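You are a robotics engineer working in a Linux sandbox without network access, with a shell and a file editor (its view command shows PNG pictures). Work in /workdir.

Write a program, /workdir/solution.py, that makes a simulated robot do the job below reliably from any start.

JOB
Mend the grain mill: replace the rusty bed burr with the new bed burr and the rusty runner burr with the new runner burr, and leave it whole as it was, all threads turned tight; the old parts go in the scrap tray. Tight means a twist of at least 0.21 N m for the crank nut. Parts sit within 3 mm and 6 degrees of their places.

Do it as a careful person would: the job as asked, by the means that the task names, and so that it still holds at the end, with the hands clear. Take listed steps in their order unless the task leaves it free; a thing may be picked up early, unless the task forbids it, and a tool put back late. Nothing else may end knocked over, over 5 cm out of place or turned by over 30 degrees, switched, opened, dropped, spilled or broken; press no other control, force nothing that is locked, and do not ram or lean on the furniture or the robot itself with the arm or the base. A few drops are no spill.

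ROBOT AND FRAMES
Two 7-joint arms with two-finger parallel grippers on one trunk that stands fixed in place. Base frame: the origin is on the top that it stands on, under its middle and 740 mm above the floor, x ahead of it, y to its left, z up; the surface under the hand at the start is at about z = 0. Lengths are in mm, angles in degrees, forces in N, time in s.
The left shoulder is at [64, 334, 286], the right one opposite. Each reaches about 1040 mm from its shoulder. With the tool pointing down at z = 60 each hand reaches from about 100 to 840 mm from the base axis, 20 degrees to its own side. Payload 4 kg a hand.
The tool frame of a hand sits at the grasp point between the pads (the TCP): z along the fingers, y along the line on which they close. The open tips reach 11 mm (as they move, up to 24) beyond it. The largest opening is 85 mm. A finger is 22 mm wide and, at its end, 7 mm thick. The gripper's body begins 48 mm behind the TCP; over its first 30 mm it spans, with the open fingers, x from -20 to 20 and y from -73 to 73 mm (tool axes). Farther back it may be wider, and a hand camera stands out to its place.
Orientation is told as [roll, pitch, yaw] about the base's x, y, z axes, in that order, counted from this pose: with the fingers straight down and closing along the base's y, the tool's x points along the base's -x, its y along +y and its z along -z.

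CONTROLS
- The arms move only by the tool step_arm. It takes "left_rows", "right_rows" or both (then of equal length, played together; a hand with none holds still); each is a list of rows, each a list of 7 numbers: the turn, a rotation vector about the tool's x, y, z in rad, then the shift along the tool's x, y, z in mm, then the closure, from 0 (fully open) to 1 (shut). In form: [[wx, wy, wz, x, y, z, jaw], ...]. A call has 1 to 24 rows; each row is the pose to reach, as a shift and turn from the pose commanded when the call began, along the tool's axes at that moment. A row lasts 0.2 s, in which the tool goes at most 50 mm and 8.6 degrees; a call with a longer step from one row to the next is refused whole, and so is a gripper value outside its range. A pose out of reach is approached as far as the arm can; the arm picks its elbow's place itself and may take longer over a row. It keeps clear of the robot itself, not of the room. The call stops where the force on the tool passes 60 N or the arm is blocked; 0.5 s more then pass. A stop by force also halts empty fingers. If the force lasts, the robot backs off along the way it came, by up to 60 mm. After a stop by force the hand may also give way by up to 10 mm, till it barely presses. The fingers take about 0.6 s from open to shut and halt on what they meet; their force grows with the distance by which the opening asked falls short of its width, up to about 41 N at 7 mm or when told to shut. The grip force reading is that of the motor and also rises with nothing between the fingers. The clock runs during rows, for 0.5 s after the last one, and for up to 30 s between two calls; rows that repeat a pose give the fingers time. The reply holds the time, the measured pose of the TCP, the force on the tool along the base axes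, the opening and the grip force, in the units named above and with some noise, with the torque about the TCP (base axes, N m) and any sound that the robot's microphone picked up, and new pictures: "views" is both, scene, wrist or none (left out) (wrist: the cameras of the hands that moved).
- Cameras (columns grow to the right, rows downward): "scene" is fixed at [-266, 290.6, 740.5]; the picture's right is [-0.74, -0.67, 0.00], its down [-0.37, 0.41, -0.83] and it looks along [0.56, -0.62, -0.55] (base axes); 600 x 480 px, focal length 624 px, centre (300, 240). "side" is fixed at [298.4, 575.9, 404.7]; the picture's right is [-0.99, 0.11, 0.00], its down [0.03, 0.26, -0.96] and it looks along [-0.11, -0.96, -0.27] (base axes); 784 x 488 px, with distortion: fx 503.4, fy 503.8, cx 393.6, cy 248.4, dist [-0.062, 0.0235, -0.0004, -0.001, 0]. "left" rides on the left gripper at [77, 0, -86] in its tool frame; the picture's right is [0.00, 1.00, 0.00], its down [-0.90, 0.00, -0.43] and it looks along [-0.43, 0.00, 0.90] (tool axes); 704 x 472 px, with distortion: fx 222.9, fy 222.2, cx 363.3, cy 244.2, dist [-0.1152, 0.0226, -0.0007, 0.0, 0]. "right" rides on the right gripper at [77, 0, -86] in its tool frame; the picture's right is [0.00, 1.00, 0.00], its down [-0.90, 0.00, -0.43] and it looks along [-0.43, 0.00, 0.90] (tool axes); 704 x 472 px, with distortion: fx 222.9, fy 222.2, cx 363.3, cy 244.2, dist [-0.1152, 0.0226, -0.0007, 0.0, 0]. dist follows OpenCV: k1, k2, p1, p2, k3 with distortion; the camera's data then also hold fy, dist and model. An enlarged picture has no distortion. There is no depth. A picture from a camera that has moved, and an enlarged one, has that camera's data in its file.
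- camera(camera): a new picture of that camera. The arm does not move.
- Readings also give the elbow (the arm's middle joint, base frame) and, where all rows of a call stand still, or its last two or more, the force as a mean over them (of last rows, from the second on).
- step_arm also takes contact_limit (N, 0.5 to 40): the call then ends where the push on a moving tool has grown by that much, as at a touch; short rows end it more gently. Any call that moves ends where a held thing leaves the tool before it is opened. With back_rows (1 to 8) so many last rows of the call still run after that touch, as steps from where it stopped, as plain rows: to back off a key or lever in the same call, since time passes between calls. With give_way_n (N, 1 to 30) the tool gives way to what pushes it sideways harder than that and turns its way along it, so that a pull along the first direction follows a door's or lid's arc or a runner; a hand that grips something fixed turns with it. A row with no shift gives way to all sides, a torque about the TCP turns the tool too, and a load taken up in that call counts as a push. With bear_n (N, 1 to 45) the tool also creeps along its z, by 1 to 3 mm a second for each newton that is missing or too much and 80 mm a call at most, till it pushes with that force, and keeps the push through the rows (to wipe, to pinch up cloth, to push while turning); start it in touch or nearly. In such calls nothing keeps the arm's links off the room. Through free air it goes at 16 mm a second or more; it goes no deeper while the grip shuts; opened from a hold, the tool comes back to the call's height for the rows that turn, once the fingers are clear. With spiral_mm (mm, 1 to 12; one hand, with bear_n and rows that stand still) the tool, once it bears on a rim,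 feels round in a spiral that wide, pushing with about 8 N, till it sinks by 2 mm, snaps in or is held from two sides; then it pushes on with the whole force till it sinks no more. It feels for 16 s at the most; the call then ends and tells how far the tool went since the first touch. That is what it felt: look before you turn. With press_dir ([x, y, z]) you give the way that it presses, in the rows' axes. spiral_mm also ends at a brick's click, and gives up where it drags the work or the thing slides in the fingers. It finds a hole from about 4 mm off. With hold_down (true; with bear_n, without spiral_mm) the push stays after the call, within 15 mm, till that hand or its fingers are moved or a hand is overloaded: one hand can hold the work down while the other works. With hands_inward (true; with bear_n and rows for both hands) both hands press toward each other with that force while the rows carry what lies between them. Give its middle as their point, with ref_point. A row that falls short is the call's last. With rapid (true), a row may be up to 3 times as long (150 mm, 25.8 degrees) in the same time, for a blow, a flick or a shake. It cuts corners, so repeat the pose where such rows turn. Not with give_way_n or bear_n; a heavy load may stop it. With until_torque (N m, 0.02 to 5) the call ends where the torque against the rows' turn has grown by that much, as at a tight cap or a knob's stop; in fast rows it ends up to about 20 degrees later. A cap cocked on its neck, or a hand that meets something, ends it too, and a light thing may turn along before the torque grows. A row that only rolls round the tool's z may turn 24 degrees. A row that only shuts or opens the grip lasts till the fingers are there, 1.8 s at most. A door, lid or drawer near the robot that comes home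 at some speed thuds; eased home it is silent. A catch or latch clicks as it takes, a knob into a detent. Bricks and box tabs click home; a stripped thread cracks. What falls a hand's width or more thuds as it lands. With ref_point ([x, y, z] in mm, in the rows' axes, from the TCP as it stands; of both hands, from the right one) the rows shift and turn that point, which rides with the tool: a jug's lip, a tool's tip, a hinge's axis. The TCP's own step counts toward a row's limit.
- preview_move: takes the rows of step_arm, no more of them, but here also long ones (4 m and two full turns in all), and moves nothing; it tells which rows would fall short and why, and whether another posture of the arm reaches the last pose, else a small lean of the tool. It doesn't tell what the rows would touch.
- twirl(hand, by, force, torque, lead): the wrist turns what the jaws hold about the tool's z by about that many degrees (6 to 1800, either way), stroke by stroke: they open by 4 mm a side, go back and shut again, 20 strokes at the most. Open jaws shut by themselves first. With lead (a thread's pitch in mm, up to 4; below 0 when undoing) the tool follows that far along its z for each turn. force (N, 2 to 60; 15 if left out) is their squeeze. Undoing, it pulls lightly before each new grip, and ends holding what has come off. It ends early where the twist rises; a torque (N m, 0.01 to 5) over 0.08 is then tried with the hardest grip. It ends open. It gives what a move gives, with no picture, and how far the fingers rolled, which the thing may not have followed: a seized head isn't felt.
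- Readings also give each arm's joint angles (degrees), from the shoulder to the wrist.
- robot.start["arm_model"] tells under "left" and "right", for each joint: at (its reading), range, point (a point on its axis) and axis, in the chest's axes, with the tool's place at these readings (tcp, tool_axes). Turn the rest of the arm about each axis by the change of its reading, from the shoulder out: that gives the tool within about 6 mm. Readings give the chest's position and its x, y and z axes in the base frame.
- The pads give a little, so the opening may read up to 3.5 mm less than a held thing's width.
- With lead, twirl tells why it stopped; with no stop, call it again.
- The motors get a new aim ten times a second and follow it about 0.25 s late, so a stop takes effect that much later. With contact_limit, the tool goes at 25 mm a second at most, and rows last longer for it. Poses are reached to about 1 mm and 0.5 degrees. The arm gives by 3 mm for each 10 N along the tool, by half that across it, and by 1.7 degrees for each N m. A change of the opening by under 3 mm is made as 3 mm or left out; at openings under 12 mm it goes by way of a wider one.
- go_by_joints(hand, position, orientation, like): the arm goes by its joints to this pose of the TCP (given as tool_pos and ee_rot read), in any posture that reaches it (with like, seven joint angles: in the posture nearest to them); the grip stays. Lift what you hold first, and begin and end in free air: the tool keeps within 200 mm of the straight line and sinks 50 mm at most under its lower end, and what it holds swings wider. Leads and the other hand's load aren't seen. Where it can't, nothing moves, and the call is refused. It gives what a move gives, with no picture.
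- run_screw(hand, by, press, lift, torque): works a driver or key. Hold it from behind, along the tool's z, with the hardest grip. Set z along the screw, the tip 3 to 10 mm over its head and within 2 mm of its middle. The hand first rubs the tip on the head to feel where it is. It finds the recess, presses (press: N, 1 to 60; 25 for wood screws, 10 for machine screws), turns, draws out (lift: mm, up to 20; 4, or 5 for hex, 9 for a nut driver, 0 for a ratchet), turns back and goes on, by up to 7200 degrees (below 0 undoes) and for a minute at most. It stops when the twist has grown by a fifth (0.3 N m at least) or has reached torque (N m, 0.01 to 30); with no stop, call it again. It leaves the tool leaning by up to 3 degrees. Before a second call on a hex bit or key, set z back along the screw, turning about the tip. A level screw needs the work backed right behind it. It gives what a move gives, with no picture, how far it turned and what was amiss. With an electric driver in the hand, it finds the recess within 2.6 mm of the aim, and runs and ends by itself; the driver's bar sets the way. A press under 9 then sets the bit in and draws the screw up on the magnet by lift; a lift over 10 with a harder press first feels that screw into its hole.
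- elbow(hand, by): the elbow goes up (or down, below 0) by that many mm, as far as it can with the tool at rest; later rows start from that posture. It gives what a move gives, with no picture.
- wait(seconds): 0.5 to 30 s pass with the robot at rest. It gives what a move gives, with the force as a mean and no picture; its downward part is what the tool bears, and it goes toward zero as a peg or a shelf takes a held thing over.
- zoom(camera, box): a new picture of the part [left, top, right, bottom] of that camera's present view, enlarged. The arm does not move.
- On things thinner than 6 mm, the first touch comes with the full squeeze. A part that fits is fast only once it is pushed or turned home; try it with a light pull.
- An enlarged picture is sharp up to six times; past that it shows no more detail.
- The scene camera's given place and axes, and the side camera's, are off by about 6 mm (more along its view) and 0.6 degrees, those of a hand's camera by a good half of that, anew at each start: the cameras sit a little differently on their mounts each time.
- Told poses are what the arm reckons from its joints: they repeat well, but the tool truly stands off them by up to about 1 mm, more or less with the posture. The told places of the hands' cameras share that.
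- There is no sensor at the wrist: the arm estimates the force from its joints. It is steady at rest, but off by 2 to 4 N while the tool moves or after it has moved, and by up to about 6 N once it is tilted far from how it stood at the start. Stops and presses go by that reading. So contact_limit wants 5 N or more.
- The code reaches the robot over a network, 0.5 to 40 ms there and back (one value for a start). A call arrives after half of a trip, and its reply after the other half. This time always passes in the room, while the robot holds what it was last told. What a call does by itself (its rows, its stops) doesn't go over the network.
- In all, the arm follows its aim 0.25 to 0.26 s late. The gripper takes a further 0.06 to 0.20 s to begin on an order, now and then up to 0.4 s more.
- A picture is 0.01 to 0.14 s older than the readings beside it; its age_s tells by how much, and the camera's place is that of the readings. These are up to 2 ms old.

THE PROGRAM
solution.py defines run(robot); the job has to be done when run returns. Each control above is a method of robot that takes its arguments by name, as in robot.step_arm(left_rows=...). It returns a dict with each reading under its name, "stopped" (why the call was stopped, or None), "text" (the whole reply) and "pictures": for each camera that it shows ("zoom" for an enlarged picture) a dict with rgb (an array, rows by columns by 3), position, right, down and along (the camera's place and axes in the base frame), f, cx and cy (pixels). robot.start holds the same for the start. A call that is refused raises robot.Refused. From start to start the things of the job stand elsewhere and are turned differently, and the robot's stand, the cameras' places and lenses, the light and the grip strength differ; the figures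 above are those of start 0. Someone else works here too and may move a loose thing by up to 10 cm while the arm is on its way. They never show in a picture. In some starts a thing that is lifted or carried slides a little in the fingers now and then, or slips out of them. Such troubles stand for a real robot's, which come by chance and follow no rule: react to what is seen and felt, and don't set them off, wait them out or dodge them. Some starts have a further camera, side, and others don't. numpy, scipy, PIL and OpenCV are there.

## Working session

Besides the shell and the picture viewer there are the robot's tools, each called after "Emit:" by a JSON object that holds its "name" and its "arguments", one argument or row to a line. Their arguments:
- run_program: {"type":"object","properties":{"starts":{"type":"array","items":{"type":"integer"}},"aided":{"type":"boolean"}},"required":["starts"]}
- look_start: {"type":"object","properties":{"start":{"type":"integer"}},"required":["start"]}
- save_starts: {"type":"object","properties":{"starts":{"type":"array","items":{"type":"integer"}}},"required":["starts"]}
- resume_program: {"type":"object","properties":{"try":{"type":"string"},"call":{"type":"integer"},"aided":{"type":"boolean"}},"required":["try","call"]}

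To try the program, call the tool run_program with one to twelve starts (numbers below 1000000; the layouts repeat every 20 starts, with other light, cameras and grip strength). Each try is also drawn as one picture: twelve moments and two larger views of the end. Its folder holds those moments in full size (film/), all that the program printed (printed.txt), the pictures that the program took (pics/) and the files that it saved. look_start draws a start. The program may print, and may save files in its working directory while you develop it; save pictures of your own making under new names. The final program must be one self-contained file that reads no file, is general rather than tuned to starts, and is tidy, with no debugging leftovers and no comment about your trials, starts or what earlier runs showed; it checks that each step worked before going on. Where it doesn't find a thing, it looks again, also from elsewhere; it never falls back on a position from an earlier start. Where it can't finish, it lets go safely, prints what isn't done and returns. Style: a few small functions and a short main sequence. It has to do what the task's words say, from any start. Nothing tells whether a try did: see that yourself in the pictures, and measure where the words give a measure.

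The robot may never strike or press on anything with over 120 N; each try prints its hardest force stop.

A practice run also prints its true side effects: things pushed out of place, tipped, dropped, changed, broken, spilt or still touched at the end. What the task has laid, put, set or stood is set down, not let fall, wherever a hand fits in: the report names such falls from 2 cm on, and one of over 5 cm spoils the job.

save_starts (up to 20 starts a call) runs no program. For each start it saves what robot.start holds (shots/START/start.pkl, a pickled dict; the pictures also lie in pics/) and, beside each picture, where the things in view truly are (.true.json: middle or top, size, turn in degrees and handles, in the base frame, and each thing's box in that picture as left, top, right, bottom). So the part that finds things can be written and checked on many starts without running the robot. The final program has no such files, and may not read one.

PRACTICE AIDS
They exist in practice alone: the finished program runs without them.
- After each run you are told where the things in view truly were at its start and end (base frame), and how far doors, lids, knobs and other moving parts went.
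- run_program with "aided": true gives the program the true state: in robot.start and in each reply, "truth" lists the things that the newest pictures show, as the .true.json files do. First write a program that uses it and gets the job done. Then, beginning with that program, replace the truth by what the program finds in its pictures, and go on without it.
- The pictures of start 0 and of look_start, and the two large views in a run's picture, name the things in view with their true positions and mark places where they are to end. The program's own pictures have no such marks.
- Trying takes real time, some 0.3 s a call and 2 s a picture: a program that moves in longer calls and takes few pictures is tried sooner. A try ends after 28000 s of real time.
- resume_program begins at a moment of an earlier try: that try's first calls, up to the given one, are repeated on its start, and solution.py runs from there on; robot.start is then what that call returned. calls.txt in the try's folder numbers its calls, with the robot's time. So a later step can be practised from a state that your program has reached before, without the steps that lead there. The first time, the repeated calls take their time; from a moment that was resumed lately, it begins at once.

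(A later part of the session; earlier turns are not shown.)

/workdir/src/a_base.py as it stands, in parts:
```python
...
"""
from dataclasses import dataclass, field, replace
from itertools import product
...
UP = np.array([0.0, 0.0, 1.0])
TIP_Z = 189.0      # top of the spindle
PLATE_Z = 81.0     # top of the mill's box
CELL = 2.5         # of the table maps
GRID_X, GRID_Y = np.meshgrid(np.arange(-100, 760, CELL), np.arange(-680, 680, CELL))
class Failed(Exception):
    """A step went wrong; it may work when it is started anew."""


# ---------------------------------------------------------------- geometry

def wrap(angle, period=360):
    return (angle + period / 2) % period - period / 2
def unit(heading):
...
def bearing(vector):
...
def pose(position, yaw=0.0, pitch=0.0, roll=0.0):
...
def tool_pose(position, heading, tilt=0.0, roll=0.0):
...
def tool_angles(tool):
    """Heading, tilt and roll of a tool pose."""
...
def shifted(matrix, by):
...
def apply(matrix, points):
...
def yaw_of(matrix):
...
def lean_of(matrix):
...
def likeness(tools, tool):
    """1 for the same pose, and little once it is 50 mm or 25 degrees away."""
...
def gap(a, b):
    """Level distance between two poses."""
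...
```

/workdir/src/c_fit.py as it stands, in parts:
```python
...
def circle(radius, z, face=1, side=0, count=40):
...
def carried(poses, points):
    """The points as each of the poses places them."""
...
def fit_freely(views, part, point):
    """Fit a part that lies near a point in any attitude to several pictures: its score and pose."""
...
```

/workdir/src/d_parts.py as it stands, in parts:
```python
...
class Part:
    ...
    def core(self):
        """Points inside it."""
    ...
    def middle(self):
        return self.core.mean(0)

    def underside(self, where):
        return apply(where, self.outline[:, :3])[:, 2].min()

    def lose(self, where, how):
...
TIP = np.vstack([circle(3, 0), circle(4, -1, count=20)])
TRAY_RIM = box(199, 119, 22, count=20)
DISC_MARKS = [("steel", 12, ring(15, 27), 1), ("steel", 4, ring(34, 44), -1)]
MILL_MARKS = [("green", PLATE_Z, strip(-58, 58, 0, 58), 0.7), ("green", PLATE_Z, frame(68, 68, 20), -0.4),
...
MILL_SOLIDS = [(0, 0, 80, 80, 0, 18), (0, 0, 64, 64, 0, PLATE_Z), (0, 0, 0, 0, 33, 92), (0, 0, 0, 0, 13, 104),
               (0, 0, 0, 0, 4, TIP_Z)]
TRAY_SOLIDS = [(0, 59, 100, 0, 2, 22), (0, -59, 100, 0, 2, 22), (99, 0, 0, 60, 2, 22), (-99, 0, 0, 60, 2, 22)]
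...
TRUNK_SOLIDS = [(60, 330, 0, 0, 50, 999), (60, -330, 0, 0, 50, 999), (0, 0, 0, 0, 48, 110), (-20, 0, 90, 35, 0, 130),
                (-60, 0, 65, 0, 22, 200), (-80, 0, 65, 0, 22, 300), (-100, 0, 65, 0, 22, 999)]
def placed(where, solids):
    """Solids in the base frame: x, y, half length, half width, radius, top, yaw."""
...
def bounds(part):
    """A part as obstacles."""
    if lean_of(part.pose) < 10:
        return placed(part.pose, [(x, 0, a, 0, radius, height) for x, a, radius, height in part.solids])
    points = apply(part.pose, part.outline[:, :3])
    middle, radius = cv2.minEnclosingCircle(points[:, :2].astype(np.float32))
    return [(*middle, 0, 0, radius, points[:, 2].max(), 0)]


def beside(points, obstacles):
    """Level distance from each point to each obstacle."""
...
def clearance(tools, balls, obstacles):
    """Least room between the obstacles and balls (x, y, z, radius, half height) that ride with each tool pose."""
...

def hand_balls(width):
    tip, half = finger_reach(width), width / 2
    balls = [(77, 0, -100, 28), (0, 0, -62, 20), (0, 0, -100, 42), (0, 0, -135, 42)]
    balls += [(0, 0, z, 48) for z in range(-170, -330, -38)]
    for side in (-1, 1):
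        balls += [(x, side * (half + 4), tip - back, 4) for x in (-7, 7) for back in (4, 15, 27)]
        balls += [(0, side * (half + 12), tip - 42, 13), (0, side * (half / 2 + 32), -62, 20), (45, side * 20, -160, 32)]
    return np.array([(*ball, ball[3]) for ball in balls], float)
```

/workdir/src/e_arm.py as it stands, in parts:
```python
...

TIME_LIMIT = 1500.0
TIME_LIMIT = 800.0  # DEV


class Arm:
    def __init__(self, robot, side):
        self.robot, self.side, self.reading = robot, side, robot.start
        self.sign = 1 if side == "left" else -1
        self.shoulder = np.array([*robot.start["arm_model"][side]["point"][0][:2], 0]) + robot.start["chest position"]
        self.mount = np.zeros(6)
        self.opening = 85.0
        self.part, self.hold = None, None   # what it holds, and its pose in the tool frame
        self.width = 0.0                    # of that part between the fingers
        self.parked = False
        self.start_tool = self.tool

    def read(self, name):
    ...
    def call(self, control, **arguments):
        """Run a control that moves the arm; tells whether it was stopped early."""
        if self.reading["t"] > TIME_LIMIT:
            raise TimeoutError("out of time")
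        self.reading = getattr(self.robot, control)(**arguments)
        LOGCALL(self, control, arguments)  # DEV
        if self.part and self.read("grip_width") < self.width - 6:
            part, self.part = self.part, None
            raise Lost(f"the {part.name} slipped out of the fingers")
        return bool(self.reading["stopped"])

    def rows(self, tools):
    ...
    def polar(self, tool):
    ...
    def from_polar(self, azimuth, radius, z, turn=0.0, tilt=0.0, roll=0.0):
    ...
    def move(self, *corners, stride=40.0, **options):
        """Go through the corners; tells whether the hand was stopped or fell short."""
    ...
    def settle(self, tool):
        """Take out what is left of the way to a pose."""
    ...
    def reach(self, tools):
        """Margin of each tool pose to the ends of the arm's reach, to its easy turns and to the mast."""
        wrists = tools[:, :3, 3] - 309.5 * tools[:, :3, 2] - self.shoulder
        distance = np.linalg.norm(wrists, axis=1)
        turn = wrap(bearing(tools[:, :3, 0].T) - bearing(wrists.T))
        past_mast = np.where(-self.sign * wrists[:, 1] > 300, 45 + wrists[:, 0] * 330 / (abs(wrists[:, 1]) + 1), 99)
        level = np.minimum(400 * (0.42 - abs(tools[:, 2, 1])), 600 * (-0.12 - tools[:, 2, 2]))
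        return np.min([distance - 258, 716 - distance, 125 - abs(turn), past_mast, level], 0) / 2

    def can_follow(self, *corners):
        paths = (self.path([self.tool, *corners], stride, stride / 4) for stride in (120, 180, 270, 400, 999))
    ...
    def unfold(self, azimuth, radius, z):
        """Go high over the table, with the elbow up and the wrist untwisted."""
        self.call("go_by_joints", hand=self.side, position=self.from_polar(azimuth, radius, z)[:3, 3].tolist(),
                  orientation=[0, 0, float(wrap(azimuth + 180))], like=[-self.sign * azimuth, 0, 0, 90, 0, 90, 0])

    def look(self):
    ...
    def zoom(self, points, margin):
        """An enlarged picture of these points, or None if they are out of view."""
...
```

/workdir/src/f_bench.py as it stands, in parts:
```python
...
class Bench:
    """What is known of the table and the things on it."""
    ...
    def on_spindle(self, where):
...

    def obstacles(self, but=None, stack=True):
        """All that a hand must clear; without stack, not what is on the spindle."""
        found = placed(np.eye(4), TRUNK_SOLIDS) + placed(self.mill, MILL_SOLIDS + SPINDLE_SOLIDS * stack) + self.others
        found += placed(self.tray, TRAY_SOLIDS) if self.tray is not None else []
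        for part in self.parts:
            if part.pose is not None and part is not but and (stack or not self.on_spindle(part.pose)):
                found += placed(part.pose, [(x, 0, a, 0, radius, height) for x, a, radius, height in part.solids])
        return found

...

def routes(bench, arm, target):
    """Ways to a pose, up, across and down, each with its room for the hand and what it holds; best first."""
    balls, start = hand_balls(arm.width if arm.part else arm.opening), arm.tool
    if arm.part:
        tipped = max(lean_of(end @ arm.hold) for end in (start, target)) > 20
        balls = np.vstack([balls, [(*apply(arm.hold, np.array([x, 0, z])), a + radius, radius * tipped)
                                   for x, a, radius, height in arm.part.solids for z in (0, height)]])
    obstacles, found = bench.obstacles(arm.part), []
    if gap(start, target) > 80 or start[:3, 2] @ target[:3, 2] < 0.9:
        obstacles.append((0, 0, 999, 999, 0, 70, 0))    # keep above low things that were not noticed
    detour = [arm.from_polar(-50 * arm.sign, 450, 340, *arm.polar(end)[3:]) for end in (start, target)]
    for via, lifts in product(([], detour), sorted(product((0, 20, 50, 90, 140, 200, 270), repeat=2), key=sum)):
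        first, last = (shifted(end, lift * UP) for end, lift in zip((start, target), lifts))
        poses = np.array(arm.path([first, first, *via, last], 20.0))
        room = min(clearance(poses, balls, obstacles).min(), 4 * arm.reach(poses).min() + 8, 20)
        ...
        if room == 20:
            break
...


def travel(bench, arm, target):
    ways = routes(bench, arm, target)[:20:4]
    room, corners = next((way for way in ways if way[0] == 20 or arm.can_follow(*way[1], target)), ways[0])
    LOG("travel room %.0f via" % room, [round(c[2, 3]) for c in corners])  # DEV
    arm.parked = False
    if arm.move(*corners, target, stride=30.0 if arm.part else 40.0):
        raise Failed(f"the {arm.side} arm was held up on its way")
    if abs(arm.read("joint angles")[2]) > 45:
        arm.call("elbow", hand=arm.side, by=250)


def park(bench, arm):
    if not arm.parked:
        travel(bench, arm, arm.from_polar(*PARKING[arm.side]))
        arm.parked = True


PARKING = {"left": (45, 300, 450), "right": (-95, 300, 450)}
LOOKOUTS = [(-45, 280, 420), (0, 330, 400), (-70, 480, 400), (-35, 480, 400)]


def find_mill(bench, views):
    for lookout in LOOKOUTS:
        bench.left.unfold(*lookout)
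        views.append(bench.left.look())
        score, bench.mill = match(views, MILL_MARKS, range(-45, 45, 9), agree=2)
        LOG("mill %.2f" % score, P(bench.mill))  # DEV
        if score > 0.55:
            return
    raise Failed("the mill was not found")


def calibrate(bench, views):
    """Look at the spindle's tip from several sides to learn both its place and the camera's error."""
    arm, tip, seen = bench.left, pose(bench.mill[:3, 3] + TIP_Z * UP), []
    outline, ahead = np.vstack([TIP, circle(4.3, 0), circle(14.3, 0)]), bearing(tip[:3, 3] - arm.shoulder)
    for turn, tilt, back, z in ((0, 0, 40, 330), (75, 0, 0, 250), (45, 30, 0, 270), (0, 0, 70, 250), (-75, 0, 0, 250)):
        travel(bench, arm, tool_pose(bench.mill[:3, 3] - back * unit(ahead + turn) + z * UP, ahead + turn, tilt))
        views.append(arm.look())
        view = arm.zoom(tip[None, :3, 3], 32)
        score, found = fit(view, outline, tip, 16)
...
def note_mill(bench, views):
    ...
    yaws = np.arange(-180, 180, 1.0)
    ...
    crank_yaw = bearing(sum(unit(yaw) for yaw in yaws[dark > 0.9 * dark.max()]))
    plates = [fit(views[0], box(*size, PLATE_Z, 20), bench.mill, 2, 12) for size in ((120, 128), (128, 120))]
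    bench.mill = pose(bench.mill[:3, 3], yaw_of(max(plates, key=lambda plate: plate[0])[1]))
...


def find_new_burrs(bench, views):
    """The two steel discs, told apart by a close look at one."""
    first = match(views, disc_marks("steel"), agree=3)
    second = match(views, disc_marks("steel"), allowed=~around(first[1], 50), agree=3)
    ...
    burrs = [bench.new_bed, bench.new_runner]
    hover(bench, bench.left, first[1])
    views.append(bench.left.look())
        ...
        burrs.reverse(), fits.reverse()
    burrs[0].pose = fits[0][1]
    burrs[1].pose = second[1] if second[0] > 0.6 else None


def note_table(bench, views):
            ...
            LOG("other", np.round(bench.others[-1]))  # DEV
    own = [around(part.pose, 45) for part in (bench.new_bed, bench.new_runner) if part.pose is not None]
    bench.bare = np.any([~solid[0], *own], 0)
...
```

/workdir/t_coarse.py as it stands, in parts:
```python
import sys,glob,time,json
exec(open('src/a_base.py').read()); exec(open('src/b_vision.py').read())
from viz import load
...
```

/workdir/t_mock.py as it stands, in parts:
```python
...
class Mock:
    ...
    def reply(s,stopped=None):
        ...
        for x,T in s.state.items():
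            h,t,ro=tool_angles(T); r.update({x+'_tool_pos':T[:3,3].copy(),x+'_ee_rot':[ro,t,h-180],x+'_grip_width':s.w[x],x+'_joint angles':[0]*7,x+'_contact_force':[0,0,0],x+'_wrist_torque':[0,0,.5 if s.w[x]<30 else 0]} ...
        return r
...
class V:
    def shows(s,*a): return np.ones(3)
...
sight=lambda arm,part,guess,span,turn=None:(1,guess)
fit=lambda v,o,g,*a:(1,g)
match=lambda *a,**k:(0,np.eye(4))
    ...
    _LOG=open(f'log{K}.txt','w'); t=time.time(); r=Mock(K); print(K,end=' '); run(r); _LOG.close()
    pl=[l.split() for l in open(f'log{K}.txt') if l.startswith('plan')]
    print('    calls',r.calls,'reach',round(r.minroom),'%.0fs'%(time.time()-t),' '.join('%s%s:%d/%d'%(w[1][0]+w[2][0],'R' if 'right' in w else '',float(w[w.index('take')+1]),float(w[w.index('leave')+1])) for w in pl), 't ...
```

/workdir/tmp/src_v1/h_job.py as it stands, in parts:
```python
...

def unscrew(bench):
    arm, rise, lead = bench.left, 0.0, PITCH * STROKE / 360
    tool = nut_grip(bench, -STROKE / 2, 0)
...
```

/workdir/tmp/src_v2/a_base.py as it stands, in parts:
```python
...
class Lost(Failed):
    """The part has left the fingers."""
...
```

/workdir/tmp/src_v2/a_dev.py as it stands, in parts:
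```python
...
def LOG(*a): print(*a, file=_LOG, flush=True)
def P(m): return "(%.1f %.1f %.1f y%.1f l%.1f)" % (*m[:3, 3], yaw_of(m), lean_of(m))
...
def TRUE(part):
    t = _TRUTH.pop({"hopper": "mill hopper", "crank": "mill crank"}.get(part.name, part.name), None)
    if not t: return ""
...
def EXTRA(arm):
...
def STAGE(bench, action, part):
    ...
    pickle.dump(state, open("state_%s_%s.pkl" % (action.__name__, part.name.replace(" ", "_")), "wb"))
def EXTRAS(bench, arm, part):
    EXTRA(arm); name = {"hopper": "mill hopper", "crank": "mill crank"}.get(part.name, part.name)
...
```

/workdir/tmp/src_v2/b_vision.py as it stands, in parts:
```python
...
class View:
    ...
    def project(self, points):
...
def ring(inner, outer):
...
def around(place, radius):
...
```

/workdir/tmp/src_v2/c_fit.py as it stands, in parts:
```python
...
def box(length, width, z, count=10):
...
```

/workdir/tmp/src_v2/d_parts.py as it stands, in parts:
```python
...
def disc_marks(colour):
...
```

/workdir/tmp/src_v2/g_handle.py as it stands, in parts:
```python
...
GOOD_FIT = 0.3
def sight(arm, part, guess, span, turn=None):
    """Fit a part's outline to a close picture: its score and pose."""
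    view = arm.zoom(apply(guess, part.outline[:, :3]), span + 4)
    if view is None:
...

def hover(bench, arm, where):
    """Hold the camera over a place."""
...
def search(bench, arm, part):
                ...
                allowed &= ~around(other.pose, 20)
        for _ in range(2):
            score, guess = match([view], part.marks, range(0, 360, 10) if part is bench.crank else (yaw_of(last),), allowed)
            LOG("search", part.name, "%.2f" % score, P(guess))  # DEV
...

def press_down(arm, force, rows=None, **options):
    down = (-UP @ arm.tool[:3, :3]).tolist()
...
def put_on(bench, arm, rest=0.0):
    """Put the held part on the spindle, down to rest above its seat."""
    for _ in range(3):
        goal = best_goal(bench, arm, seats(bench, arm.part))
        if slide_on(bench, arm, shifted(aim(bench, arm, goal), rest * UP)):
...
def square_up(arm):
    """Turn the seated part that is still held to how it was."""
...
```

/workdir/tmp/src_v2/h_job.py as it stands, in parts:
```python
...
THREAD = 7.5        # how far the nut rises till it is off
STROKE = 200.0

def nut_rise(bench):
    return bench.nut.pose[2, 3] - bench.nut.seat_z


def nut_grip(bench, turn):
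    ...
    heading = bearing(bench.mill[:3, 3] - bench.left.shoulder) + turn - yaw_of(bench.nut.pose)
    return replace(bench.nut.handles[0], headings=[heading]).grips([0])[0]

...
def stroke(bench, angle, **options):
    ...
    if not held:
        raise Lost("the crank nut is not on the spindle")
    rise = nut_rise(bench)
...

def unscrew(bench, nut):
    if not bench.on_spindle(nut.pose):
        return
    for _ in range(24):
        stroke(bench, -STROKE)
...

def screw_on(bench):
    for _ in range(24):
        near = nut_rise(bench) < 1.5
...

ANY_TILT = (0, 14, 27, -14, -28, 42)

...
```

```bash
cd /workdir && python3 - <<'EOF'
def sub(f,a,b):
    s=open(f).read(); assert s.count(a)==1,(f,a,s.count(a)); open(f,'w').write(s.replace(a,b))
f='src/d_parts.py'
sub(f,'''        return self.core.mean(0)

    def underside(self, where):
        return apply(where, self.outline[:, :3])[:, 2].min()
''','''        return self.solids[0][3] / 2 * UP

    def hull(self, where):
        """Its outermost points at a pose."""
        return apply(where, np.vstack([self.outline[:, :3], [[x + a + radius, 0, 0] for x, a, radius, _ in self.solids]]))

    def underside(self, where):
        return self.hull(where)[:, 2].min()
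''')
sub(f,"    points = apply(part.pose, part.outline[:, :3])\n","    points = part.hull(part.pose)\n")
sub(f,'''def hand_balls(width):''','''def hand_balls(width):
    """The hand and wrist as balls in the tool frame; the first is the camera."""''')
f='src/e_arm.py'
sub(f,'''TIME_LIMIT = 1500.0
TIME_LIMIT = 800.0  # DEV
''','''TIME_LIMIT = 1800.0
UPPER_ARM, FOREARM, HAND = 420.8, 314.3, 309.5
''')
sub(f,'''        self.parked = False
        self.start_tool''','''        self.parked = self.slipped = False
        self.refused = []                   # tool poses that it could not get to
        self.start_tool''')
sub(f,'''        if self.part and self.read("grip_width") < self.width - 6:
            part, self.part = self.part, None
            raise Lost(f"the {part.name} slipped out of the fingers")
        return bool(self.reading["stopped"])
''','''        if self.part and not self.feels(self.width):
            part, self.part, self.slipped = self.part, None, True
            part.lose(self.tool @ self.hold, "slipped in the fingers")
        return bool(self.reading["stopped"])

    def feels(self, width):
        return abs(self.read("grip_width") - width + 1) < 3.5 and self.read("finger_force") > 10
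''')
sub(f,'''        """Margin of each tool pose to the ends of the arm's reach, to its easy turns and to the mast."""
        wrists = tools[:, :3, 3] - 309.5 * tools[:, :3, 2] - self.shoulder
        distance = np.linalg.norm(wrists, axis=1)
        turn = wrap(bearing(tools[:, :3, 0].T) - bearing(wrists.T))
''','''        """Margin of each tool pose to the ends of the arm's reach, to its easy turns and to the mast."""
        wrists = tools[:, :3, 3] - HAND * tools[:, :3, 2] - self.shoulder
        distance, azimuth = np.linalg.norm(wrists, axis=1), bearing(wrists.T)
        sag = np.arccos(np.clip((distance ** 2 + FOREARM ** 2 - UPPER_ARM ** 2) / (2 * distance * FOREARM), -1, 1))
        slope = np.arcsin(wrists[:, 2] / distance) - sag
        forearms = [np.cos(slope) * np.cos(np.radians(azimuth)), np.cos(slope) * np.sin(np.radians(azimuth)), np.sin(slope)]
        bend = np.degrees(np.arccos(np.clip((forearms * tools[:, :3, 2].T).sum(0), -1, 1)))
        turn = wrap(bearing(tools[:, :3, 0].T) - azimuth)
''')
sub(f,'''        return np.min([distance - 258, 716 - distance, 125 - abs(turn), past_mast, level], 0) / 2
''','''        return np.min([distance - 258, 716 - distance, 125 - abs(turn), 3 * (118 - bend), past_mast, level], 0) / 2

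    def trust(self, tools):
        """Near 0 for tool poses like one that it could not get to, else 1."""
        return np.prod([np.ones(tools.shape[:-2]), *(1 - likeness(tools, tool) for tool in self.refused)], 0)
''')
sub(f,'''        """Go high over the table, with the elbow up and the wrist untwisted."""
''','''        """Go high over the table, with the elbow up and the wrist untwisted."""
        self.refused.clear()
''')
f='src/f_bench.py'
s=open(f).read()
a=s.index('    def obstacles('); b=s.index('def routes(')
s=s[:a]+'''    def obstacles(self, but=None):
        found = placed(np.eye(4), TRUNK_SOLIDS) + placed(self.mill, MILL_SOLIDS) + self.others
        found += placed(self.tray, TRAY_SOLIDS) if self.tray is not None else []
        known = [part for part in self.parts if part.pose is not None and not part.missing and part is not but]
        return found + [solid for part in known for solid in bounds(part)]

    def comfort(self, arm, part, width, tools, floor=0.0):
        """How well each tool pose suits taking or leaving a part that rests at this height; 0 if it does not."""
        balls = hand_balls(width + 16)
        room = clearance(tools, balls, [solid for solid in self.obstacles(part) if solid[5] > floor + 1])
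        lowest = (carried(tools, balls[:, :3])[..., 2] - balls[:, 3]).min(1) - floor
        reach = np.minimum(arm.reach(tools), arm.reach(pose(110 * UP) @ tools))
        margin = np.min([reach, room, 25 * lowest - 5], 0)
        return (margin > 3) * (np.minimum(margin, 25) + np.minimum(room, 60) / 20 + reach / 30 - 8 * tools[:, 2, 2])


'''+s[b:]
a=s.index('def travel('); b=s.index('LOOKOUTS =')
s=s[:a]+'''def travel(bench, arm, target):
    ways = routes(bench, arm, target)[:20:4]
    room, corners = next((way for way in ways if way[0] == 20 or arm.can_follow(*way[1], target)), ways[0])
    LOG("travel room %.0f via" % room, [round(c[2, 3]) for c in corners])  # DEV
    arm.parked = False
    if arm.move(*corners, target, stride=30.0 if arm.part else 40.0):
        arm.refused.append(target)
        raise Failed(f"the {arm.side} arm was held up on its way")
    if abs(np.sin(np.radians(arm.read("joint angles")[1:3])).prod()) > 0.4:
        arm.call("elbow", hand=arm.side, by=250)


def can_reach(bench, arm, tool):
    """Whether the arm can come down to a tool pose."""
    above = shifted(tool, 90 * UP)
    if arm.can_follow(*routes(bench, arm, above)[0][1], above, tool):
        return True
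    arm.refused.append(tool)
    return False


def best_in_reach(bench, arm, scores, *tools):
    """Index of the best score whose tool poses the arm can get to, or None."""
    for _ in range(25):
        worth = scores * np.prod([arm.trust(some) for some in tools], 0)
        at = np.unravel_index(worth.argmax(), worth.shape)
        if worth[at] < 2:
            break
        LOG("try %.1f" % worth[at], *[np.round(arm.polar(some[at])) for some in tools])  # DEV
        if all(can_reach(bench, arm, some[at]) for some in tools):
            return at
    return None


def hover(bench, arm, point, unlike=()):
    """Bring the camera to where it sees a point unhindered, from another side than in those views."""
    ahead, balls, obstacles = bearing(point - arm.shoulder), hand_balls(85), bench.obstacles()
    tools = np.array([pose(point * [1, 1, 0], ahead + turn) @ tool_pose([-back, side, z], 0, tilt)
                      for z in (250, 320, 400) for back, tilt in ((40, 0), (130, 20), (-60, 0), (220, 35))
                      for turn in (0, -45, 45, -85, 85) for side in (0, -140, 140)])
    rays = carried(tools, balls[:1, :3])[:, 0] - point
    rays /= np.linalg.norm(rays, axis=1, keepdims=True)
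    lines = point + rays[:, None] * np.arange(50, 200, 15)[:, None]
    hidden = ((beside(lines, obstacles) < 10) & (lines[..., 2:] < np.array(obstacles)[:, 5])).any((1, 2))
    news = [np.linalg.norm(rays - (view.position - point) / np.linalg.norm(view.position - point), axis=1) for view in unlike]
    room = np.minimum(clearance(tools, balls, obstacles), arm.reach(tools))
    worth = np.minimum(room, 20) + 15 * ~hidden + 20 * np.min([np.full(len(tools), 0.6), *news], 0) - np.arange(len(tools)) / 30
    at = best_in_reach(bench, arm, (room > 8) * worth, tools)
    if at is None:
        raise Failed("the camera cannot be brought there")
    arm.opening = 85.0
    travel(bench, arm, tools[at])


def park(bench, arm):
    if not arm.parked:
        travel(bench, arm, arm.from_polar(*PARKING[arm.side]))
        arm.unfold(*PARKING[arm.side])
        arm.parked = True


# ---------------------------------------------------------------- the first look round

PARKING = {"left": (45, 300, 450), "right": (-95, 300, 450)}
'''+s[b:]
s=s.replace('disc_marks("steel")','DISC_MARKS').replace("hover(bench, bench.left, first[1])","hover(bench, bench.left, first[1][:3, 3])")
s=s.replace('''    burrs[0].pose = fits[0][1]
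    burrs[1].pose = second[1] if second[0] > 0.6 else None
''','''    burrs[0].pose, burrs[0].missing = fits[0][1], fits[0][0] < GOOD_FIT
    burrs[1].pose, burrs[1].missing = second[1], second[0] < 0.6
''').replace("for part in (bench.new_bed, bench.new_runner) if part.pose is not None]","for part in (bench.new_bed, bench.new_runner) if not part.missing]")
s=s.replace("box(*size, PLATE_Z, 20)","box(*size, PLATE_Z, count=20)")
open(f,'w').write(s)

f='src/g_handle.py'
s=open(f).read()
a=s.index('def hover('); b=s.index('def press_down(')
s=s[:a]+'''def likely_place(bench, part, views, tried):
    """The best patch of the part's colour and size, on the table or on the mill: its score and middle."""
    allowed = beside(np.dstack([GRID_X, GRID_Y]), placed(np.eye(4), TRUNK_SOLIDS) + bench.others).min(2) > 0
    for other in bench.parts:
        if other.colour == part.colour and not other.missing:
            allowed &= ~around(other.pose, 35)
    found = []
    for level, region in ((0, ~around(bench.mill, 70)), (PLATE_Z, around(bench.mill, 90)), (160, around(bench.mill, 90))):
        z, outside = level + part.middle[2] + 5, 1.8 * part.radius
        marks = [(part.colour, z, ring(0, 0.8 * part.radius), 1), (part.colour, z, ring(outside, outside + 12), -1)]
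        for point in tried:
            region &= ~around(pose(point), 30 * (abs(point[2] - z) < 40))
        score, where = match(views, marks, allowed=allowed & region, agree=2)
        found.append((score, where[:3, 3] + z * UP))
    return max(found, key=lambda place: place[0])


def settled(bench, part, where):
    """A fitted pose, set straight where the part must be lying flat or sitting on the spindle."""
    if len(part.handles) == 2 and lean_of(where) > 90:
        where = where @ part.handles[1].foot
    if lean_of(where) < 7:
        where = pose(where[:3, 3], yaw_of(where if part.period else part.pose))
        if bench.on_spindle(where):
            where[:2, 3] = bench.mill[:2, 3]
    drops = np.array([0, 18, PLATE_Z, part.seat_z]) - part.underside(where)
    return shifted(where, drops[abs(drops) < 3].sum(where=True) * UP) if part is not bench.hopper else \\
        shifted(where, drops[:3][abs(drops[:3]) < 3].sum() * UP)


def examine(bench, part, point):
    """Look at a point from three sides; tells whether the part lies there, in whatever attitude."""
    arm, views = bench.left, []
    for _ in range(3):
        hover(bench, arm, point, views)
        views.append(arm.zoom(point[None], np.linalg.norm(part.hull(pose(-part.middle)), axis=1).max() + 30))
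        views = [view for view in views if view is not None]
    score, found = fit_freely(views, part, point) if views else (0, None)
    EXAMINED(bench, part, point, views, score, found)  # DEV
    if score > 0.25:
        part.pose, part.missing = settled(bench, part, found), False
    return not part.missing


def search(bench, part):
    """Look for a part where it was last believed to be, then round the mill, then all over the table."""
    arm, last, views, tried = bench.left, part.pose[:3, 3] * [1, 1, 0], [], []
    seat = apply(bench.seat(part), part.middle) + 8 * UP
    park(bench, bench.right)
    if gap(part.pose, bench.mill) < 30 and examine(bench, part, seat):
        return
    for point in (last, bench.mill[:3, 3], *(arm.from_polar(*lookout)[:3, 3] * [1, 1, 0] for lookout in LOOKOUTS)):
        for _ in range(2):
            hover(bench, arm, point, views[-1:])
            views.append(arm.look())
            SEARCHED(bench, part, views[-1])  # DEV
        for _ in range(2):
            score, place = likely_place(bench, part, views, tried)
            LOG("likely", part.name, "%.2f" % score, np.round(place), TRUE(part))  # DEV
            if score < 0.3:
                break
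            if examine(bench, part, place):
                return
            tried.append(place)
    if not examine(bench, part, seat):
        raise Missing(f"the {part.name} was not found")


def plan_grip(bench, arm, part, width, grips, goals):
    """The best grip by which a part can be taken and left at one of the goals, or None."""
    taking = bench.comfort(arm, part, width, part.pose @ grips, part.underside(part.pose))
    grips, taking = grips[taking > 0], taking[taking > 0]
    if not len(grips) or not len(goals):
        return None
    ends = np.array(goals)[:, None] @ grips
    leaving = np.array([bench.comfort(arm, part, width, some, part.underside(goal)) for some, goal in zip(ends, goals)])
    LOG("plan", part.name, arm.side, "grips", len(grips), "pairs", (leaving > 0).sum())  # DEV
    scores = (leaving > 0) * (np.minimum(taking, leaving) + 0.2 * (taking + leaving))
    at = best_in_reach(bench, arm, scores, np.broadcast_to(part.pose @ grips, ends.shape), ends)
    return None if at is None else grips[at[1]]


def clasp(arm, part, width):
    """Shut the fingers on a part; tells whether it is held."""
    arm.grip(width - 10)
    if not arm.feels(width):
        return False
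    arm.part, arm.width, arm.hold = part, width, np.linalg.inv(arm.tool) @ part.pose
    return True


def close_on(arm, part, width, grip):
    """Come down round a part and grip it; tells whether it is held."""
    tool = part.pose @ grip
    touched = arm.move(tool, stride=5, contact_limit=8)
    if not touched or arm.tool[2, 3] < tool[2, 3] + 3:
        arm.settle(shifted(tool, (arm.tool[2, 3] + 1.5 - tool[2, 3]) * touched * UP))
        if clasp(arm, part, width):
            arm.hold[1, 3] = np.linalg.inv(grip)[1, 3]
            return True
        arm.grip(width + 16)
    arm.refused.append(tool)
    arm.rise(part.height + 20)
    return False


def lift_clear(bench, arm):
    """Raise the held part off the spindle or whatever it lies on."""
    where = arm.tool @ arm.hold
    rise = TIP_Z + 10 - where[2, 3] if bench.on_spindle(where) else 30
    if rise > 3 and arm.rise(rise):
        raise Failed(f"the {arm.part.name} is stuck")


def take(bench, arm, part, handle, tilts, goals):
    """Pick a part up so that it can be left at one of the goals; tells whether the arm can."""
    for _ in range(4):
        grip = plan_grip(bench, arm, part, handle.width, handle.grips(tilts=tilts), goals)
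        if grip is None:
            return False
        known, seated = part.pose, bench.on_spindle(part.pose)
        above = pose((max(TIP_Z + 20 - known[2, 3] - handle.tip_z, 30) if seated else 80) * UP)
        arm.opening = handle.width + 16
        travel(bench, arm, above @ known @ grip)
        score, found = sight(arm, part, known, *((3, 8) if seated else (12, 45) if lean_of(known) < 5 else (5, 4)))
        if score > GOOD_FIT:
            part.pose = shifted(found, known[:3, 3] - found[:3, 3]) if seated else found
        elif not seated and lean_of(known) < 5:
            part.lose(known, "is not where it was")
        if gap(known, part.pose) < 8 and abs(wrap(yaw_of(known) - yaw_of(part.pose))) < 10:
            arm.move(above @ part.pose @ grip)
            if close_on(arm, part, handle.width, grip):
                lift_clear(bench, arm)
                return True
    part.lose(part.pose, "could not be gripped")


def let_go(arm, rise):
    part, arm.part = arm.part, None
    part.pose = arm.tool @ arm.hold
    arm.grip(arm.width + 16)
    arm.rise(rise)


def free_fingers(arm):
    """Set down whatever is between the fingers right where it is, open them and draw back."""
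    arm.part, arm.slipped = None, False
    arm.grip(arm.opening)
    if arm.read("grip_width") > arm.opening + 2:
        arm.move(shifted(arm.tool, (20 - arm.tool[2, 3]) * UP), stride=5, contact_limit=6)
    arm.grip(arm.width + 16)
    arm.rise(80)


# ---------------------------------------------------------------- laying a part down

UPRIGHT = (np.eye(4),)


def free_spots(bench, arm, part, size):
    """A few bare spots near the mill, off the way to the tray, where this arm and the left one work with ease."""
    room = (cv2.distanceTransform(bench.bare.astype(np.uint8), cv2.DIST_L2, 5) * CELL)[::12, ::12].ravel()
    spots = np.dstack([GRID_X, GRID_Y, 0 * GRID_X])[::12, ::12].reshape(-1, 3)
    shunned = placed(np.eye(4), TRUNK_SOLIDS) + (placed(bench.tray, TRAY_SOLIDS) if bench.tray is not None else [])
    room = np.min([room, beside(spots, bench.obstacles(part)).min(1), beside(spots, shunned).min(1) - 50], 0)
    worth = np.minimum(room - size, 40) / 2 - np.linalg.norm(spots - bench.mill[:3, 3], axis=1) / 16
    for hand in {arm, bench.left}:
        worth -= np.maximum(abs(np.hypot(*(spots - hand.shoulder).T[:2]) - 500) - 190, 0) / 4
    near = [k for k in np.argsort(-worth) if room[k] > size + 10][:90]
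    if not near:
        raise Failed(f"there is no room for the {part.name}")
    handle = part.handles[0]
    grips = handle.grips(headings=range(0, 360, 20), tilts=part.tilts[-1:] if arm is bench.left else (0, 20))
    tools = np.vstack([pose(spots[k]) @ grips for k in near])
    ease = [np.sort(bench.comfort(hand, part, handle.width, tools).reshape(len(near), -1))[:, -5:].mean(1)
            for hand in {arm, bench.left}]
    worth, chosen = worth[near] + 1.5 * np.min(ease, 0), []
    for k in np.argsort(-worth):
        if worth[k] > worth.max() - 15 and all(np.linalg.norm(spots[near[k]] - spot) > 80 for spot in chosen):
            chosen.append(spots[near[k]])
    return chosen


def free_places(bench, arm, part, attitudes=UPRIGHT, count=1):
    """Poses for a part on the table, from which the left hand can take it again and stand it up."""
    tipped, goals = lean_of(attitudes[0]) > 45, []
    for spot in free_spots(bench, arm, part, 56 if tipped or part is bench.crank else part.radius)[:count]:
        for attitude, yaw in product(attitudes, range(0, 360, 20)):
            turned = pose([0, 0, 0], yaw) @ attitude
            low, high = part.hull(turned).min(0), part.hull(turned).max(0)
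            goals.append(shifted(turned, spot - [*(low + high)[:2] / 2, low[2]]))
    again = [(handle.width, handle.grips(tilts=(-45, 45, 54) if tipped else part.tilts[-1:]))
             for handle in (part.handles if tipped else part.handles[:1])]
    ease = np.array([max(bench.comfort(bench.left, part, width, goal @ grips).max() for width, grips in again) for goal in goals])
    return [goal for goal, score in zip(goals, ease) if score >= ease.max() - 10]


def tray_places(bench, part):
    """Poses in the tray: its far end for the tall runner, any free spot for the bed."""
    if bench.tray is None:
        raise Missing("the scrap tray was not found")
    away = np.sign((bench.tray[:3, 3] - bench.left.shoulder) @ bench.tray[:3, 0])
    along = (32, 55) if part is bench.old_runner else (-55, -40, -20, 40, 55)
    spots = apply(bench.tray, np.array([[away * u, v, 4] for u in along for v in (0, -16, 16)]))
    spots = spots[beside(spots, bench.obstacles(part)).min(1) > part.radius + 9]
    return [pose(spot, yaw) for spot in spots for yaw in range(0, 360, 30)]


def best_goal(bench, arm, goals):
    """The goal at which the arm can best leave what it holds."""
    tools = np.reshape(goals, (-1, 4, 4)) @ np.linalg.inv(arm.hold)
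    at = None
    if goals:
        scores = bench.comfort(arm, arm.part, arm.width, tools, arm.part.underside(goals[0]) - 1)
        at = best_in_reach(bench, arm, scores, tools)
    if at is None:
        raise Failed(f"the {arm.part.name} cannot be brought to its place")
    return goals[at[0]]


def stand_off(bench, arm, goal, z, back):
    """Hold the part at a height, short of its goal where there is room, so that the camera sees both."""
    tool = shifted(goal, (z - arm.part.underside(goal)) * UP) @ np.linalg.inv(arm.hold)
    tools = np.array([shifted(tool, -back * k * unit(tool_angles(tool)[0])) for k in (1, 0.7, 0.4, 0)])
    room = np.minimum(clearance(tools, hand_balls(arm.width), bench.obstacles(arm.part)), 4 * arm.reach(tools))
    travel(bench, arm, tools[(np.minimum(room, 20) * arm.trust(tools).round()).argmax()])


def lower(bench, arm, goal):
    """Set the held part down on what is under it."""
    part, tool = arm.part, goal @ np.linalg.inv(arm.hold)
    travel(bench, arm, shifted(tool, 40 * UP))
    sight(arm, part, arm.tool @ arm.hold, 4, 4)  # DEV
    arm.move(shifted(tool, -6 * UP), stride=5, contact_limit=6)
    LOG("set down at", P(arm.tool @ arm.hold))  # DEV
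    let_go(arm, 70)
    score, part.pose = sight(arm, part, goal, 10, 10)
    if score < GOOD_FIT:
        part.lose(goal, "is not where it was put")


def lay_aside(bench, arm, attitudes=UPRIGHT, count=1):
    """Put the held part on a free place of the table."""
    for _ in range(4):
        goal = best_goal(bench, arm, free_places(bench, arm, arm.part, attitudes, count))
        stand_off(bench, arm, goal, 110, arm.part.radius + 14)
        wood = arm.look().shows("wood", apply(goal, arm.part.core[None]) * [1, 1, 0]).mean()
        LOG("spot wood %.2f" % wood)  # DEV
        if wood > 0.4:
            return lower(bench, arm, goal)
        bench.bare &= ~around(goal, 40)
    raise Failed(f"there is no room for the {arm.part.name}")


def lay_in_tray(bench, arm):
    """See where the tray stands now, and set the held part down in it."""
    for z, back in ((140, 110), (250, 140)):
        stand_off(bench, arm, best_goal(bench, arm, tray_places(bench, arm.part)), z, back)
        view = arm.look()
        score, tray = fit(view, TRAY_RIM, bench.tray, 105, 15)
        steel = view.shows("steel", apply(tray, TRAY_RIM[None, :, :3] * 0.7)).mean()
        LOG("tray again %.2f steel %.2f" % (score, steel), P(tray))  # DEV
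        if score > GOOD_FIT and steel > 0.3:
            bench.tray = tray
            return lower(bench, arm, best_goal(bench, arm, tray_places(bench, arm.part)))
    raise Failed("the scrap tray is not where it was")


# ---------------------------------------------------------------- putting a part on the spindle

def seats(bench, part):
    """Where a part may go; the crank has to suit the runner's square as it stands."""
    if part is bench.crank:
        return [bench.seat(part) @ pose([0, 0, 0], wrap(yaw_of(bench.new_runner.pose) - part.yaw, 90))]
    step = 10 if part is bench.nut else part.period or 360
    return [bench.seat(part) @ pose([0, 0, 0], yaw) for yaw in range(0, 360, step)]


def aim(bench, arm, goal):
    """Measure the held part against the spindle's tip: the tool pose that puts it at its goal."""
    part = arm.part
    stand_off(bench, arm, goal, TIP_Z + 10, part.radius + 14)
    score, found = sight(arm, part, arm.tool @ arm.hold, 6, 6)
    if score < GOOD_FIT:
        raise Failed(f"the {part.name} has shifted in the fingers")
    arm.hold = np.linalg.inv(arm.tool) @ found
    tip = pose(bench.mill[:3, 3] + TIP_Z * UP)
    view = arm.zoom(tip[None, :3, 3], 14)
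    score, tip = fit(view, TIP, tip, 2.5)
    LOG("tip %.2f" % score, np.round(tip[:2, 3] - bench.mill[:2, 3], 2))  # DEV
    if score > 0.4:
        goal = shifted(goal, (tip[:3, 3] - goal[:3, 3]) * [1, 1, 0])
    return goal @ np.linalg.inv(arm.hold)


'''+s[b:]
s=s.replace('''    for _ in range(3):
        goal = best_goal(bench, arm, seats''','''    for _ in range(2):
        goal = best_goal(bench, arm, seats''')
s=s.replace('''    drops = np.array([0, 18, PLATE_Z, part.seat_z]) - part.underside(where)
    return shifted(where, drops[abs(drops) < 3].sum(where=True) * UP) if part is not bench.hopper else \\
        shifted(where, drops[:3][abs(drops[:3]) < 3].sum() * UP)
''','''    drop = min(np.array([0, 18, PLATE_Z, part.seat_z]) - part.underside(where), key=abs)
    return shifted(where, drop * (abs(drop) < 3) * UP)
''')
s=s.replace("view = arm.zoom(apply(guess, part.outline[:, :3]), span + 4)","view = arm.zoom(apply(guess, part.outline[:, :3]), span + 4)")
open(f,'w').write(s)

f='src/h_job.py'
s=open(f).read()
s=s.replace("STROKE = 200.0","STROKE = 170.0")
s=s.replace("return replace(bench.nut.handles[0], headings=[heading]).grips([0])[0]","return bench.nut.handles[0].grips(headings=[heading], tilts=[0])[0]")
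s=s.replace('''        raise Lost("the crank nut is not on the spindle")''','''        nut.lose(nut.pose, "is not on the spindle")''')
s=s.replace('''def unscrew(bench, nut):
    if not bench.on_spindle(nut.pose):
        return
    for _ in range(24):''','''def unscrew(bench):
    for _ in range(28):''').replace('''def screw_on(bench):
    for _ in range(24):''','''def screw_on(bench):
    for _ in range(28):''')
s=s.replace("    return bench.nut.pose[2, 3] - bench.nut.seat_z\n","    return max(bench.nut.pose[2, 3] - bench.nut.seat_z, 0)\n")
a=s.index('ANY_TILT =')
s=s[:a]+'''def ways_up(part):
    """The attitudes in which to put a part down next: upright if that can be done, else on its side."""
    attitude = shifted(part.pose, -part.pose[:3, 3])
    if lean_of(attitude) > 150:
        return [UPRIGHT, [pose([0, 0, 0], pitch=90) @ pose([0, 0, 0], spin) for spin in range(0, 360, 40)]]
    return [UPRIGHT, [attitude]] if lean_of(attitude) > 45 else [UPRIGHT]


def fetch(bench, part):
    """Bring a part, with either hand and any grip, nearer to standing where the left hand takes it well."""
    for arm, other in ((bench.left, bench.right), (bench.right, bench.left)):
        park(bench, other)
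        for attitudes in ways_up(part):
            goals = free_places(bench, arm, part, attitudes, 3)
            if any(take(bench, arm, part, handle, handle.tilts, goals) for handle in part.handles):
                return lay_aside(bench, arm, attitudes, 3)
    raise Failed(f"the {part.name} is out of reach")


def pick_up(bench, part, goals):
    """Get a part into the left hand so that it can be left at one of the goals."""
    for _ in range(4):
        park(bench, bench.right)
        if lean_of(part.pose) < 5 and take(bench, bench.left, part, part.handles[0], part.tilts, goals):
            return
        fetch(bench, part)
    raise Failed(f"the {part.name} cannot be taken as it must")


def take_off(bench, part):
    """Take a part off the mill and stand it on the table."""
    for _ in range(4):
        if lean_of(part.pose) < 5 and part.pose[2, 3] < 3:
            return
        if not bench.on_spindle(part.pose):
            fetch(bench, part)
            continue
        if part is bench.nut:
            unscrew(bench)
        else:
            pick_up(bench, part, free_places(bench, bench.left, part))
        lay_aside(bench, bench.left)
    raise Failed(f"the {part.name} does not stand on the table")


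def scrap(bench, part):
    """Put a part into the tray."""
    goals = tray_places(bench, part)
    if (abs(part.hull(np.linalg.inv(bench.tray) @ part.pose)[:, :2]) > [101, 61]).any():
        pick_up(bench, part, goals)
        lay_in_tray(bench, bench.left)


def mount(bench, part):
    """Put a part on its seat in the mill."""
    arm = bench.left
    pick_up(bench, part, seats(bench, part))
    put_on(bench, arm)
    if part is bench.crank:
        square_up(arm)
    let_go(arm, TIP_Z + 20 - part.seat_z - part.handles[0].tip_z)
    seat = pose(bench.seat(part)[:3, 3], yaw_of(part.pose))
    score, found = sight(arm, part, seat, 3, 8)
    part.pose = pose(seat[:3, 3], yaw_of(found))
    if score < GOOD_FIT:
        part.lose(seat, "is not on its seat")


def fasten(bench, nut):
    """Put the nut on the spindle and turn it tight."""
    if not bench.on_spindle(nut.pose):
        pick_up(bench, nut, seats(bench, nut))
        put_on(bench, bench.left, THREAD)
        nut.pose = shifted(bench.seat(nut), THREAD * UP)
    screw_on(bench)


def empty_hands(bench):
    """After a mishap, put down whatever is held."""
    for arm in (bench.left, bench.right):
        if arm.slipped:
            free_fingers(arm)
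        elif arm.part and bench.on_spindle(arm.tool @ arm.hold) and arm.part.underside(arm.tool @ arm.hold) < TIP_Z:
            part = arm.part
            part.pose, part.missing = arm.tool @ arm.hold, True
            free_fingers(arm)
        elif arm.part:
            lay_aside(bench, arm, count=3)


def persist(bench, action, *parts):
    """Do a step, starting it anew after a mishap."""
    for attempt in range(7):
        try:
            empty_hands(bench)
            if any(part.missing for part in parts):
                search(bench, *parts)
            elif attempt and bench.mill is not None:
                park(bench, bench.left)
            return action(bench, *parts)
        except Failed as mishap:
            print(mishap)
            LOG("MISHAP", mishap)  # DEV
    raise Missing("it keeps going wrong")


def give_up(bench):
    """Put down whatever is held and draw the hands back."""
    try:
        empty_hands(bench)
    except (Failed, Missing, bench.left.robot.Refused):
        for arm in (bench.left, bench.right):
            if arm.part or arm.slipped:
                free_fingers(arm)


def run(robot):
    bench = Bench(Arm(robot, "left"), Arm(robot, "right"))
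    steps = [(take_off, bench.nut), (take_off, bench.crank), (take_off, bench.hopper),
             (scrap, bench.old_runner), (scrap, bench.old_bed),
             (mount, bench.new_bed), (mount, bench.new_runner),
             (mount, bench.hopper), (mount, bench.crank), (fasten, bench.nut)]
    try:
        persist(bench, survey)
        while steps:
            STAGE(bench, *steps[0])  # DEV
            persist(bench, *steps[0])
            steps.pop(0)
            bench.left.refused.clear()
        bench.left.rise(60)
        EXTRA(bench.left)  # DEV
        print("the mill is mended")
    except (Missing, robot.Refused) as trouble:
        print(f"{trouble}; not done:", ", ".join(f"{action.__name__} {part.name}" for action, part in steps))
        EXTRA(bench.left)  # DEV
        give_up(bench)
    print("t", bench.left.reading["t"])  # DEV
'''
open(f,'w').write(s)
import glob
sub('src/a_base.py','''    """A step went wrong; it may work when it is started anew."""
''','''    """A step went wrong; it may work when it is started anew."""


class Hopeless(Exception):
    """The job cannot be finished."""
''')
for f in glob.glob('src/*.py'):
    s=open(f).read(); open(f,'w').write(s.replace('Missing','Hopeless').replace(', field, replace',', field'))
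sub('src/e_arm.py','''        if self.reading["t"] > TIME_LIMIT:
            raise TimeoutError("out of time")
''','')
sub('src/f_bench.py','''def travel(bench, arm, target):
''','''def travel(bench, arm, target):
    if arm.reading["t"] > TIME_LIMIT:
        raise Hopeless("the time is up")
''')
s=open('src/a_dev.py').read()
s=s[:s.index('def EXTRAS(')]+'''def EXAMINED(bench, part, point, views, score, found):
    LOG("examined", part.name, "%.2f" % score, np.round(point), P(found) if views else None, "middle", np.round(apply(found, part.height / 2 * UP)) if views else None, _TRUTH.get({"hopper": "mill hopper", "crank": "mill crank"}.get(part.name, part.name)))
    pickle.dump(dict(pictures=[v.picture for v in views], mount=bench.left.mount, point=point, name=part.name, found=found, score=score, truth=dict(_TRUTH), mill=bench.mill), open("e%03d.pkl" % _N[0], "wb"))
    ims = []
    for v in views:
        im = v.rgb[:, :, ::-1].copy()
        for u in v.project(apply(found, part.outline[:, :3])): cv2.circle(im, tuple(int(x) for x in np.round(np.clip(u, -99, 9999) * 16)), 24, (255, 255, 0), -1, cv2.LINE_AA, 4)
        ims.append(cv2.resize(im, (int(im.shape[1] * 400 / im.shape[0]), 400), interpolation=cv2.INTER_AREA))
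    if ims: cv2.imwrite("e%03d.jpg" % _N[0], cv2.putText(np.hstack(ims), "#%d %s %.2f" % (_N[0], part.name, score), (5, 390), 0, 0.8, (255, 255, 255), 2))
def SEARCHED(bench, part, view):
    pickle.dump(dict(picture=view.picture, mount=bench.left.mount, name=part.name, truth=dict(_TRUTH), mill=bench.mill, others=bench.others, tray=bench.tray, parts=[(p.pose, p.missing) for p in bench.parts]), open("w%03d.pkl" % _N[0], "wb"))
'''
s=s.replace('''    t = _TRUTH.pop({"hopper": "mill hopper", "crank": "mill crank"}.get(part.name, part.name), None)''','''    t = _TRUTH.get({"hopper": "mill hopper", "crank": "mill crank"}.get(part.name, part.name), None)''')
open('src/a_dev.py','w').write(s)
EOF
python3 build.py dev && python3 - <<'EOF'
s=open('/workdir/t_mock.py').read()
s=s.replace("x+'_joint angles':[0]*7,","x+'_joint angles':[0]*7,x+'_finger_force':30,")
s=s.replace("fit=lambda v,o,g,*a:(1,g)","fit=lambda v,o,g,*a:(1,g)")
a=s.index("    pl=[l.split()")
s=s[:a]+'''    L=open(f'log{K}.txt').read().split('\\n'); pl=[(l.split(),n.split()) for l,n in zip(L,L[1:]) if l.startswith('plan')]
    print('    calls',r.calls,'reach',round(r.minroom),'%.0fs'%(time.time()-t),' '.join('%s%s:%s'%(w[1][0]+w[2][0],'R' if 'right' in w else '',n[1][:2] if n[0]=='try' else '-') for w,n in pl), 'travel',min(float(l.split()[2]) for l in L if l.startswith('travel')))
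'''
open('/workdir/t_mock.py','w').write(s)
EOF
python3 t_mock.py 6 8; cat mockall.sh; grep "plan\|try\|=====" tmp/mock/log6.txt
```

```text
1450 lines
6 the mill is mended
t 464.32915628828357
    calls 230 reach 99 17s cl:36 hl:34 rr:33 rb:21 nb:35 nb:23 nr:34 hl:34 cl:36 cn:43 travel 15.0
8 the mill is mended
t 443.9503634037242
    calls 222 reach -49 11s cl:36 hl:34 rr:32 rb:20 nb:42 nb:24 nr:34 hl:34 cl:36 cn:43 travel -210.0
(python3 t_mock.py 0 1 2 3 4 5 6 7 8 9 > tmp/m1.txt 2>&1 & python3 t_mock.py 10 11 12 13 14 15 16 17 18 19 > tmp/m2.txt 2>&1; wait); cat tmp/m1.txt tmp/m2.txt | grep -v "^t " | paste - - | sed 's/the mill is mended/ok/' | cut -c1-220
===== take_off crank nut
try 35.8 [-57. 311.  27.   3.   0.   0.]
===== take_off crank
plan crank left grips 3 pairs 27
try 36.4 [-79. 418. 188. -11.   0.   0.] [ -9. 338.  26.  69.   0.   0.]
try 35.6 [ -9. 338.  26.  69.   0.   0.]
===== take_off hopper
plan hopper left grips 24 pairs 288
try 34.3 [-79. 418. 159.   9.   0.   0.] [ -2. 470.  78.  22.   0.   0.]
try 37.1 [ -2. 470.  78.  22.   0.   0.]
===== scrap rusty runner burr
plan rusty runner burr left grips 54 pairs 357
try 33.1 [-78. 409. 161. -42.  38.   0.] [-80. 733.  61. -40.  38.   0.]
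try 33.9 [-80. 733.  61. -40.  38.   0.]
try 33.9 [-80. 733.  61. -40.  38.   0.]
===== scrap rusty bed burr
plan rusty bed burr left grips 14 pairs 71
try 21.4 [-78. 413. 116. -42.  27.   0.] [-79. 650.  28. -11.  27.   0.]
try 21.6 [-79. 650.  28. -11.  27.   0.]
try 21.6 [-79. 650.  28. -11.  27.   0.]
===== mount new bed burr
plan new bed burr left grips 27 pairs 668
try 35.9 [-92. 534.  22. -63.   9.   0.] [ 27. 423.  22.  -7.   9.   0.]
try 37.6 [ 27. 423.  22.  -7.   9.   0.]
plan new bed burr left grips 20 pairs 30
try 23.9 [ 27. 420.  24. -37.  27.   0.] [-79. 412. 116.  19.  27.   0.]
try 13.9 [-79. 412. 116.  19.  27.   0.]
===== mount new runner burr
plan new runner burr left grips 60 pairs 128
try 34.6 [-72. 550.  56.  23.   0.   0.] [-79. 418. 160. -21.   0.   0.]
try 22.9 [-79. 418. 160. -21.   0.   0.]
===== mount hopper
plan hopper left grips 24 pairs 22
try 34.3 [ -2. 470.  78.  22.   0.   0.] [-79. 418. 159.   9.   0.   0.]
try 22.4 [-79. 418. 159.   9.   0.   0.]
===== mount crank
plan crank left grips 3 pairs 3
try 36.4 [ -9. 338.  26.  69.   0.   0.] [-79. 418. 188. -11.   0.   0.]
try 24.4 [-79. 418. 188. -11.   0.   0.]
===== fasten crank nut
plan crank nut left grips 24 pairs 576
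try 43.4 [-57. 311.  27.  -3.   0.   0.] [-79. 418. 202. -11.   0.   0.]
try 30.2 [-79. 418. 201.  -1.   0.   0.]
```

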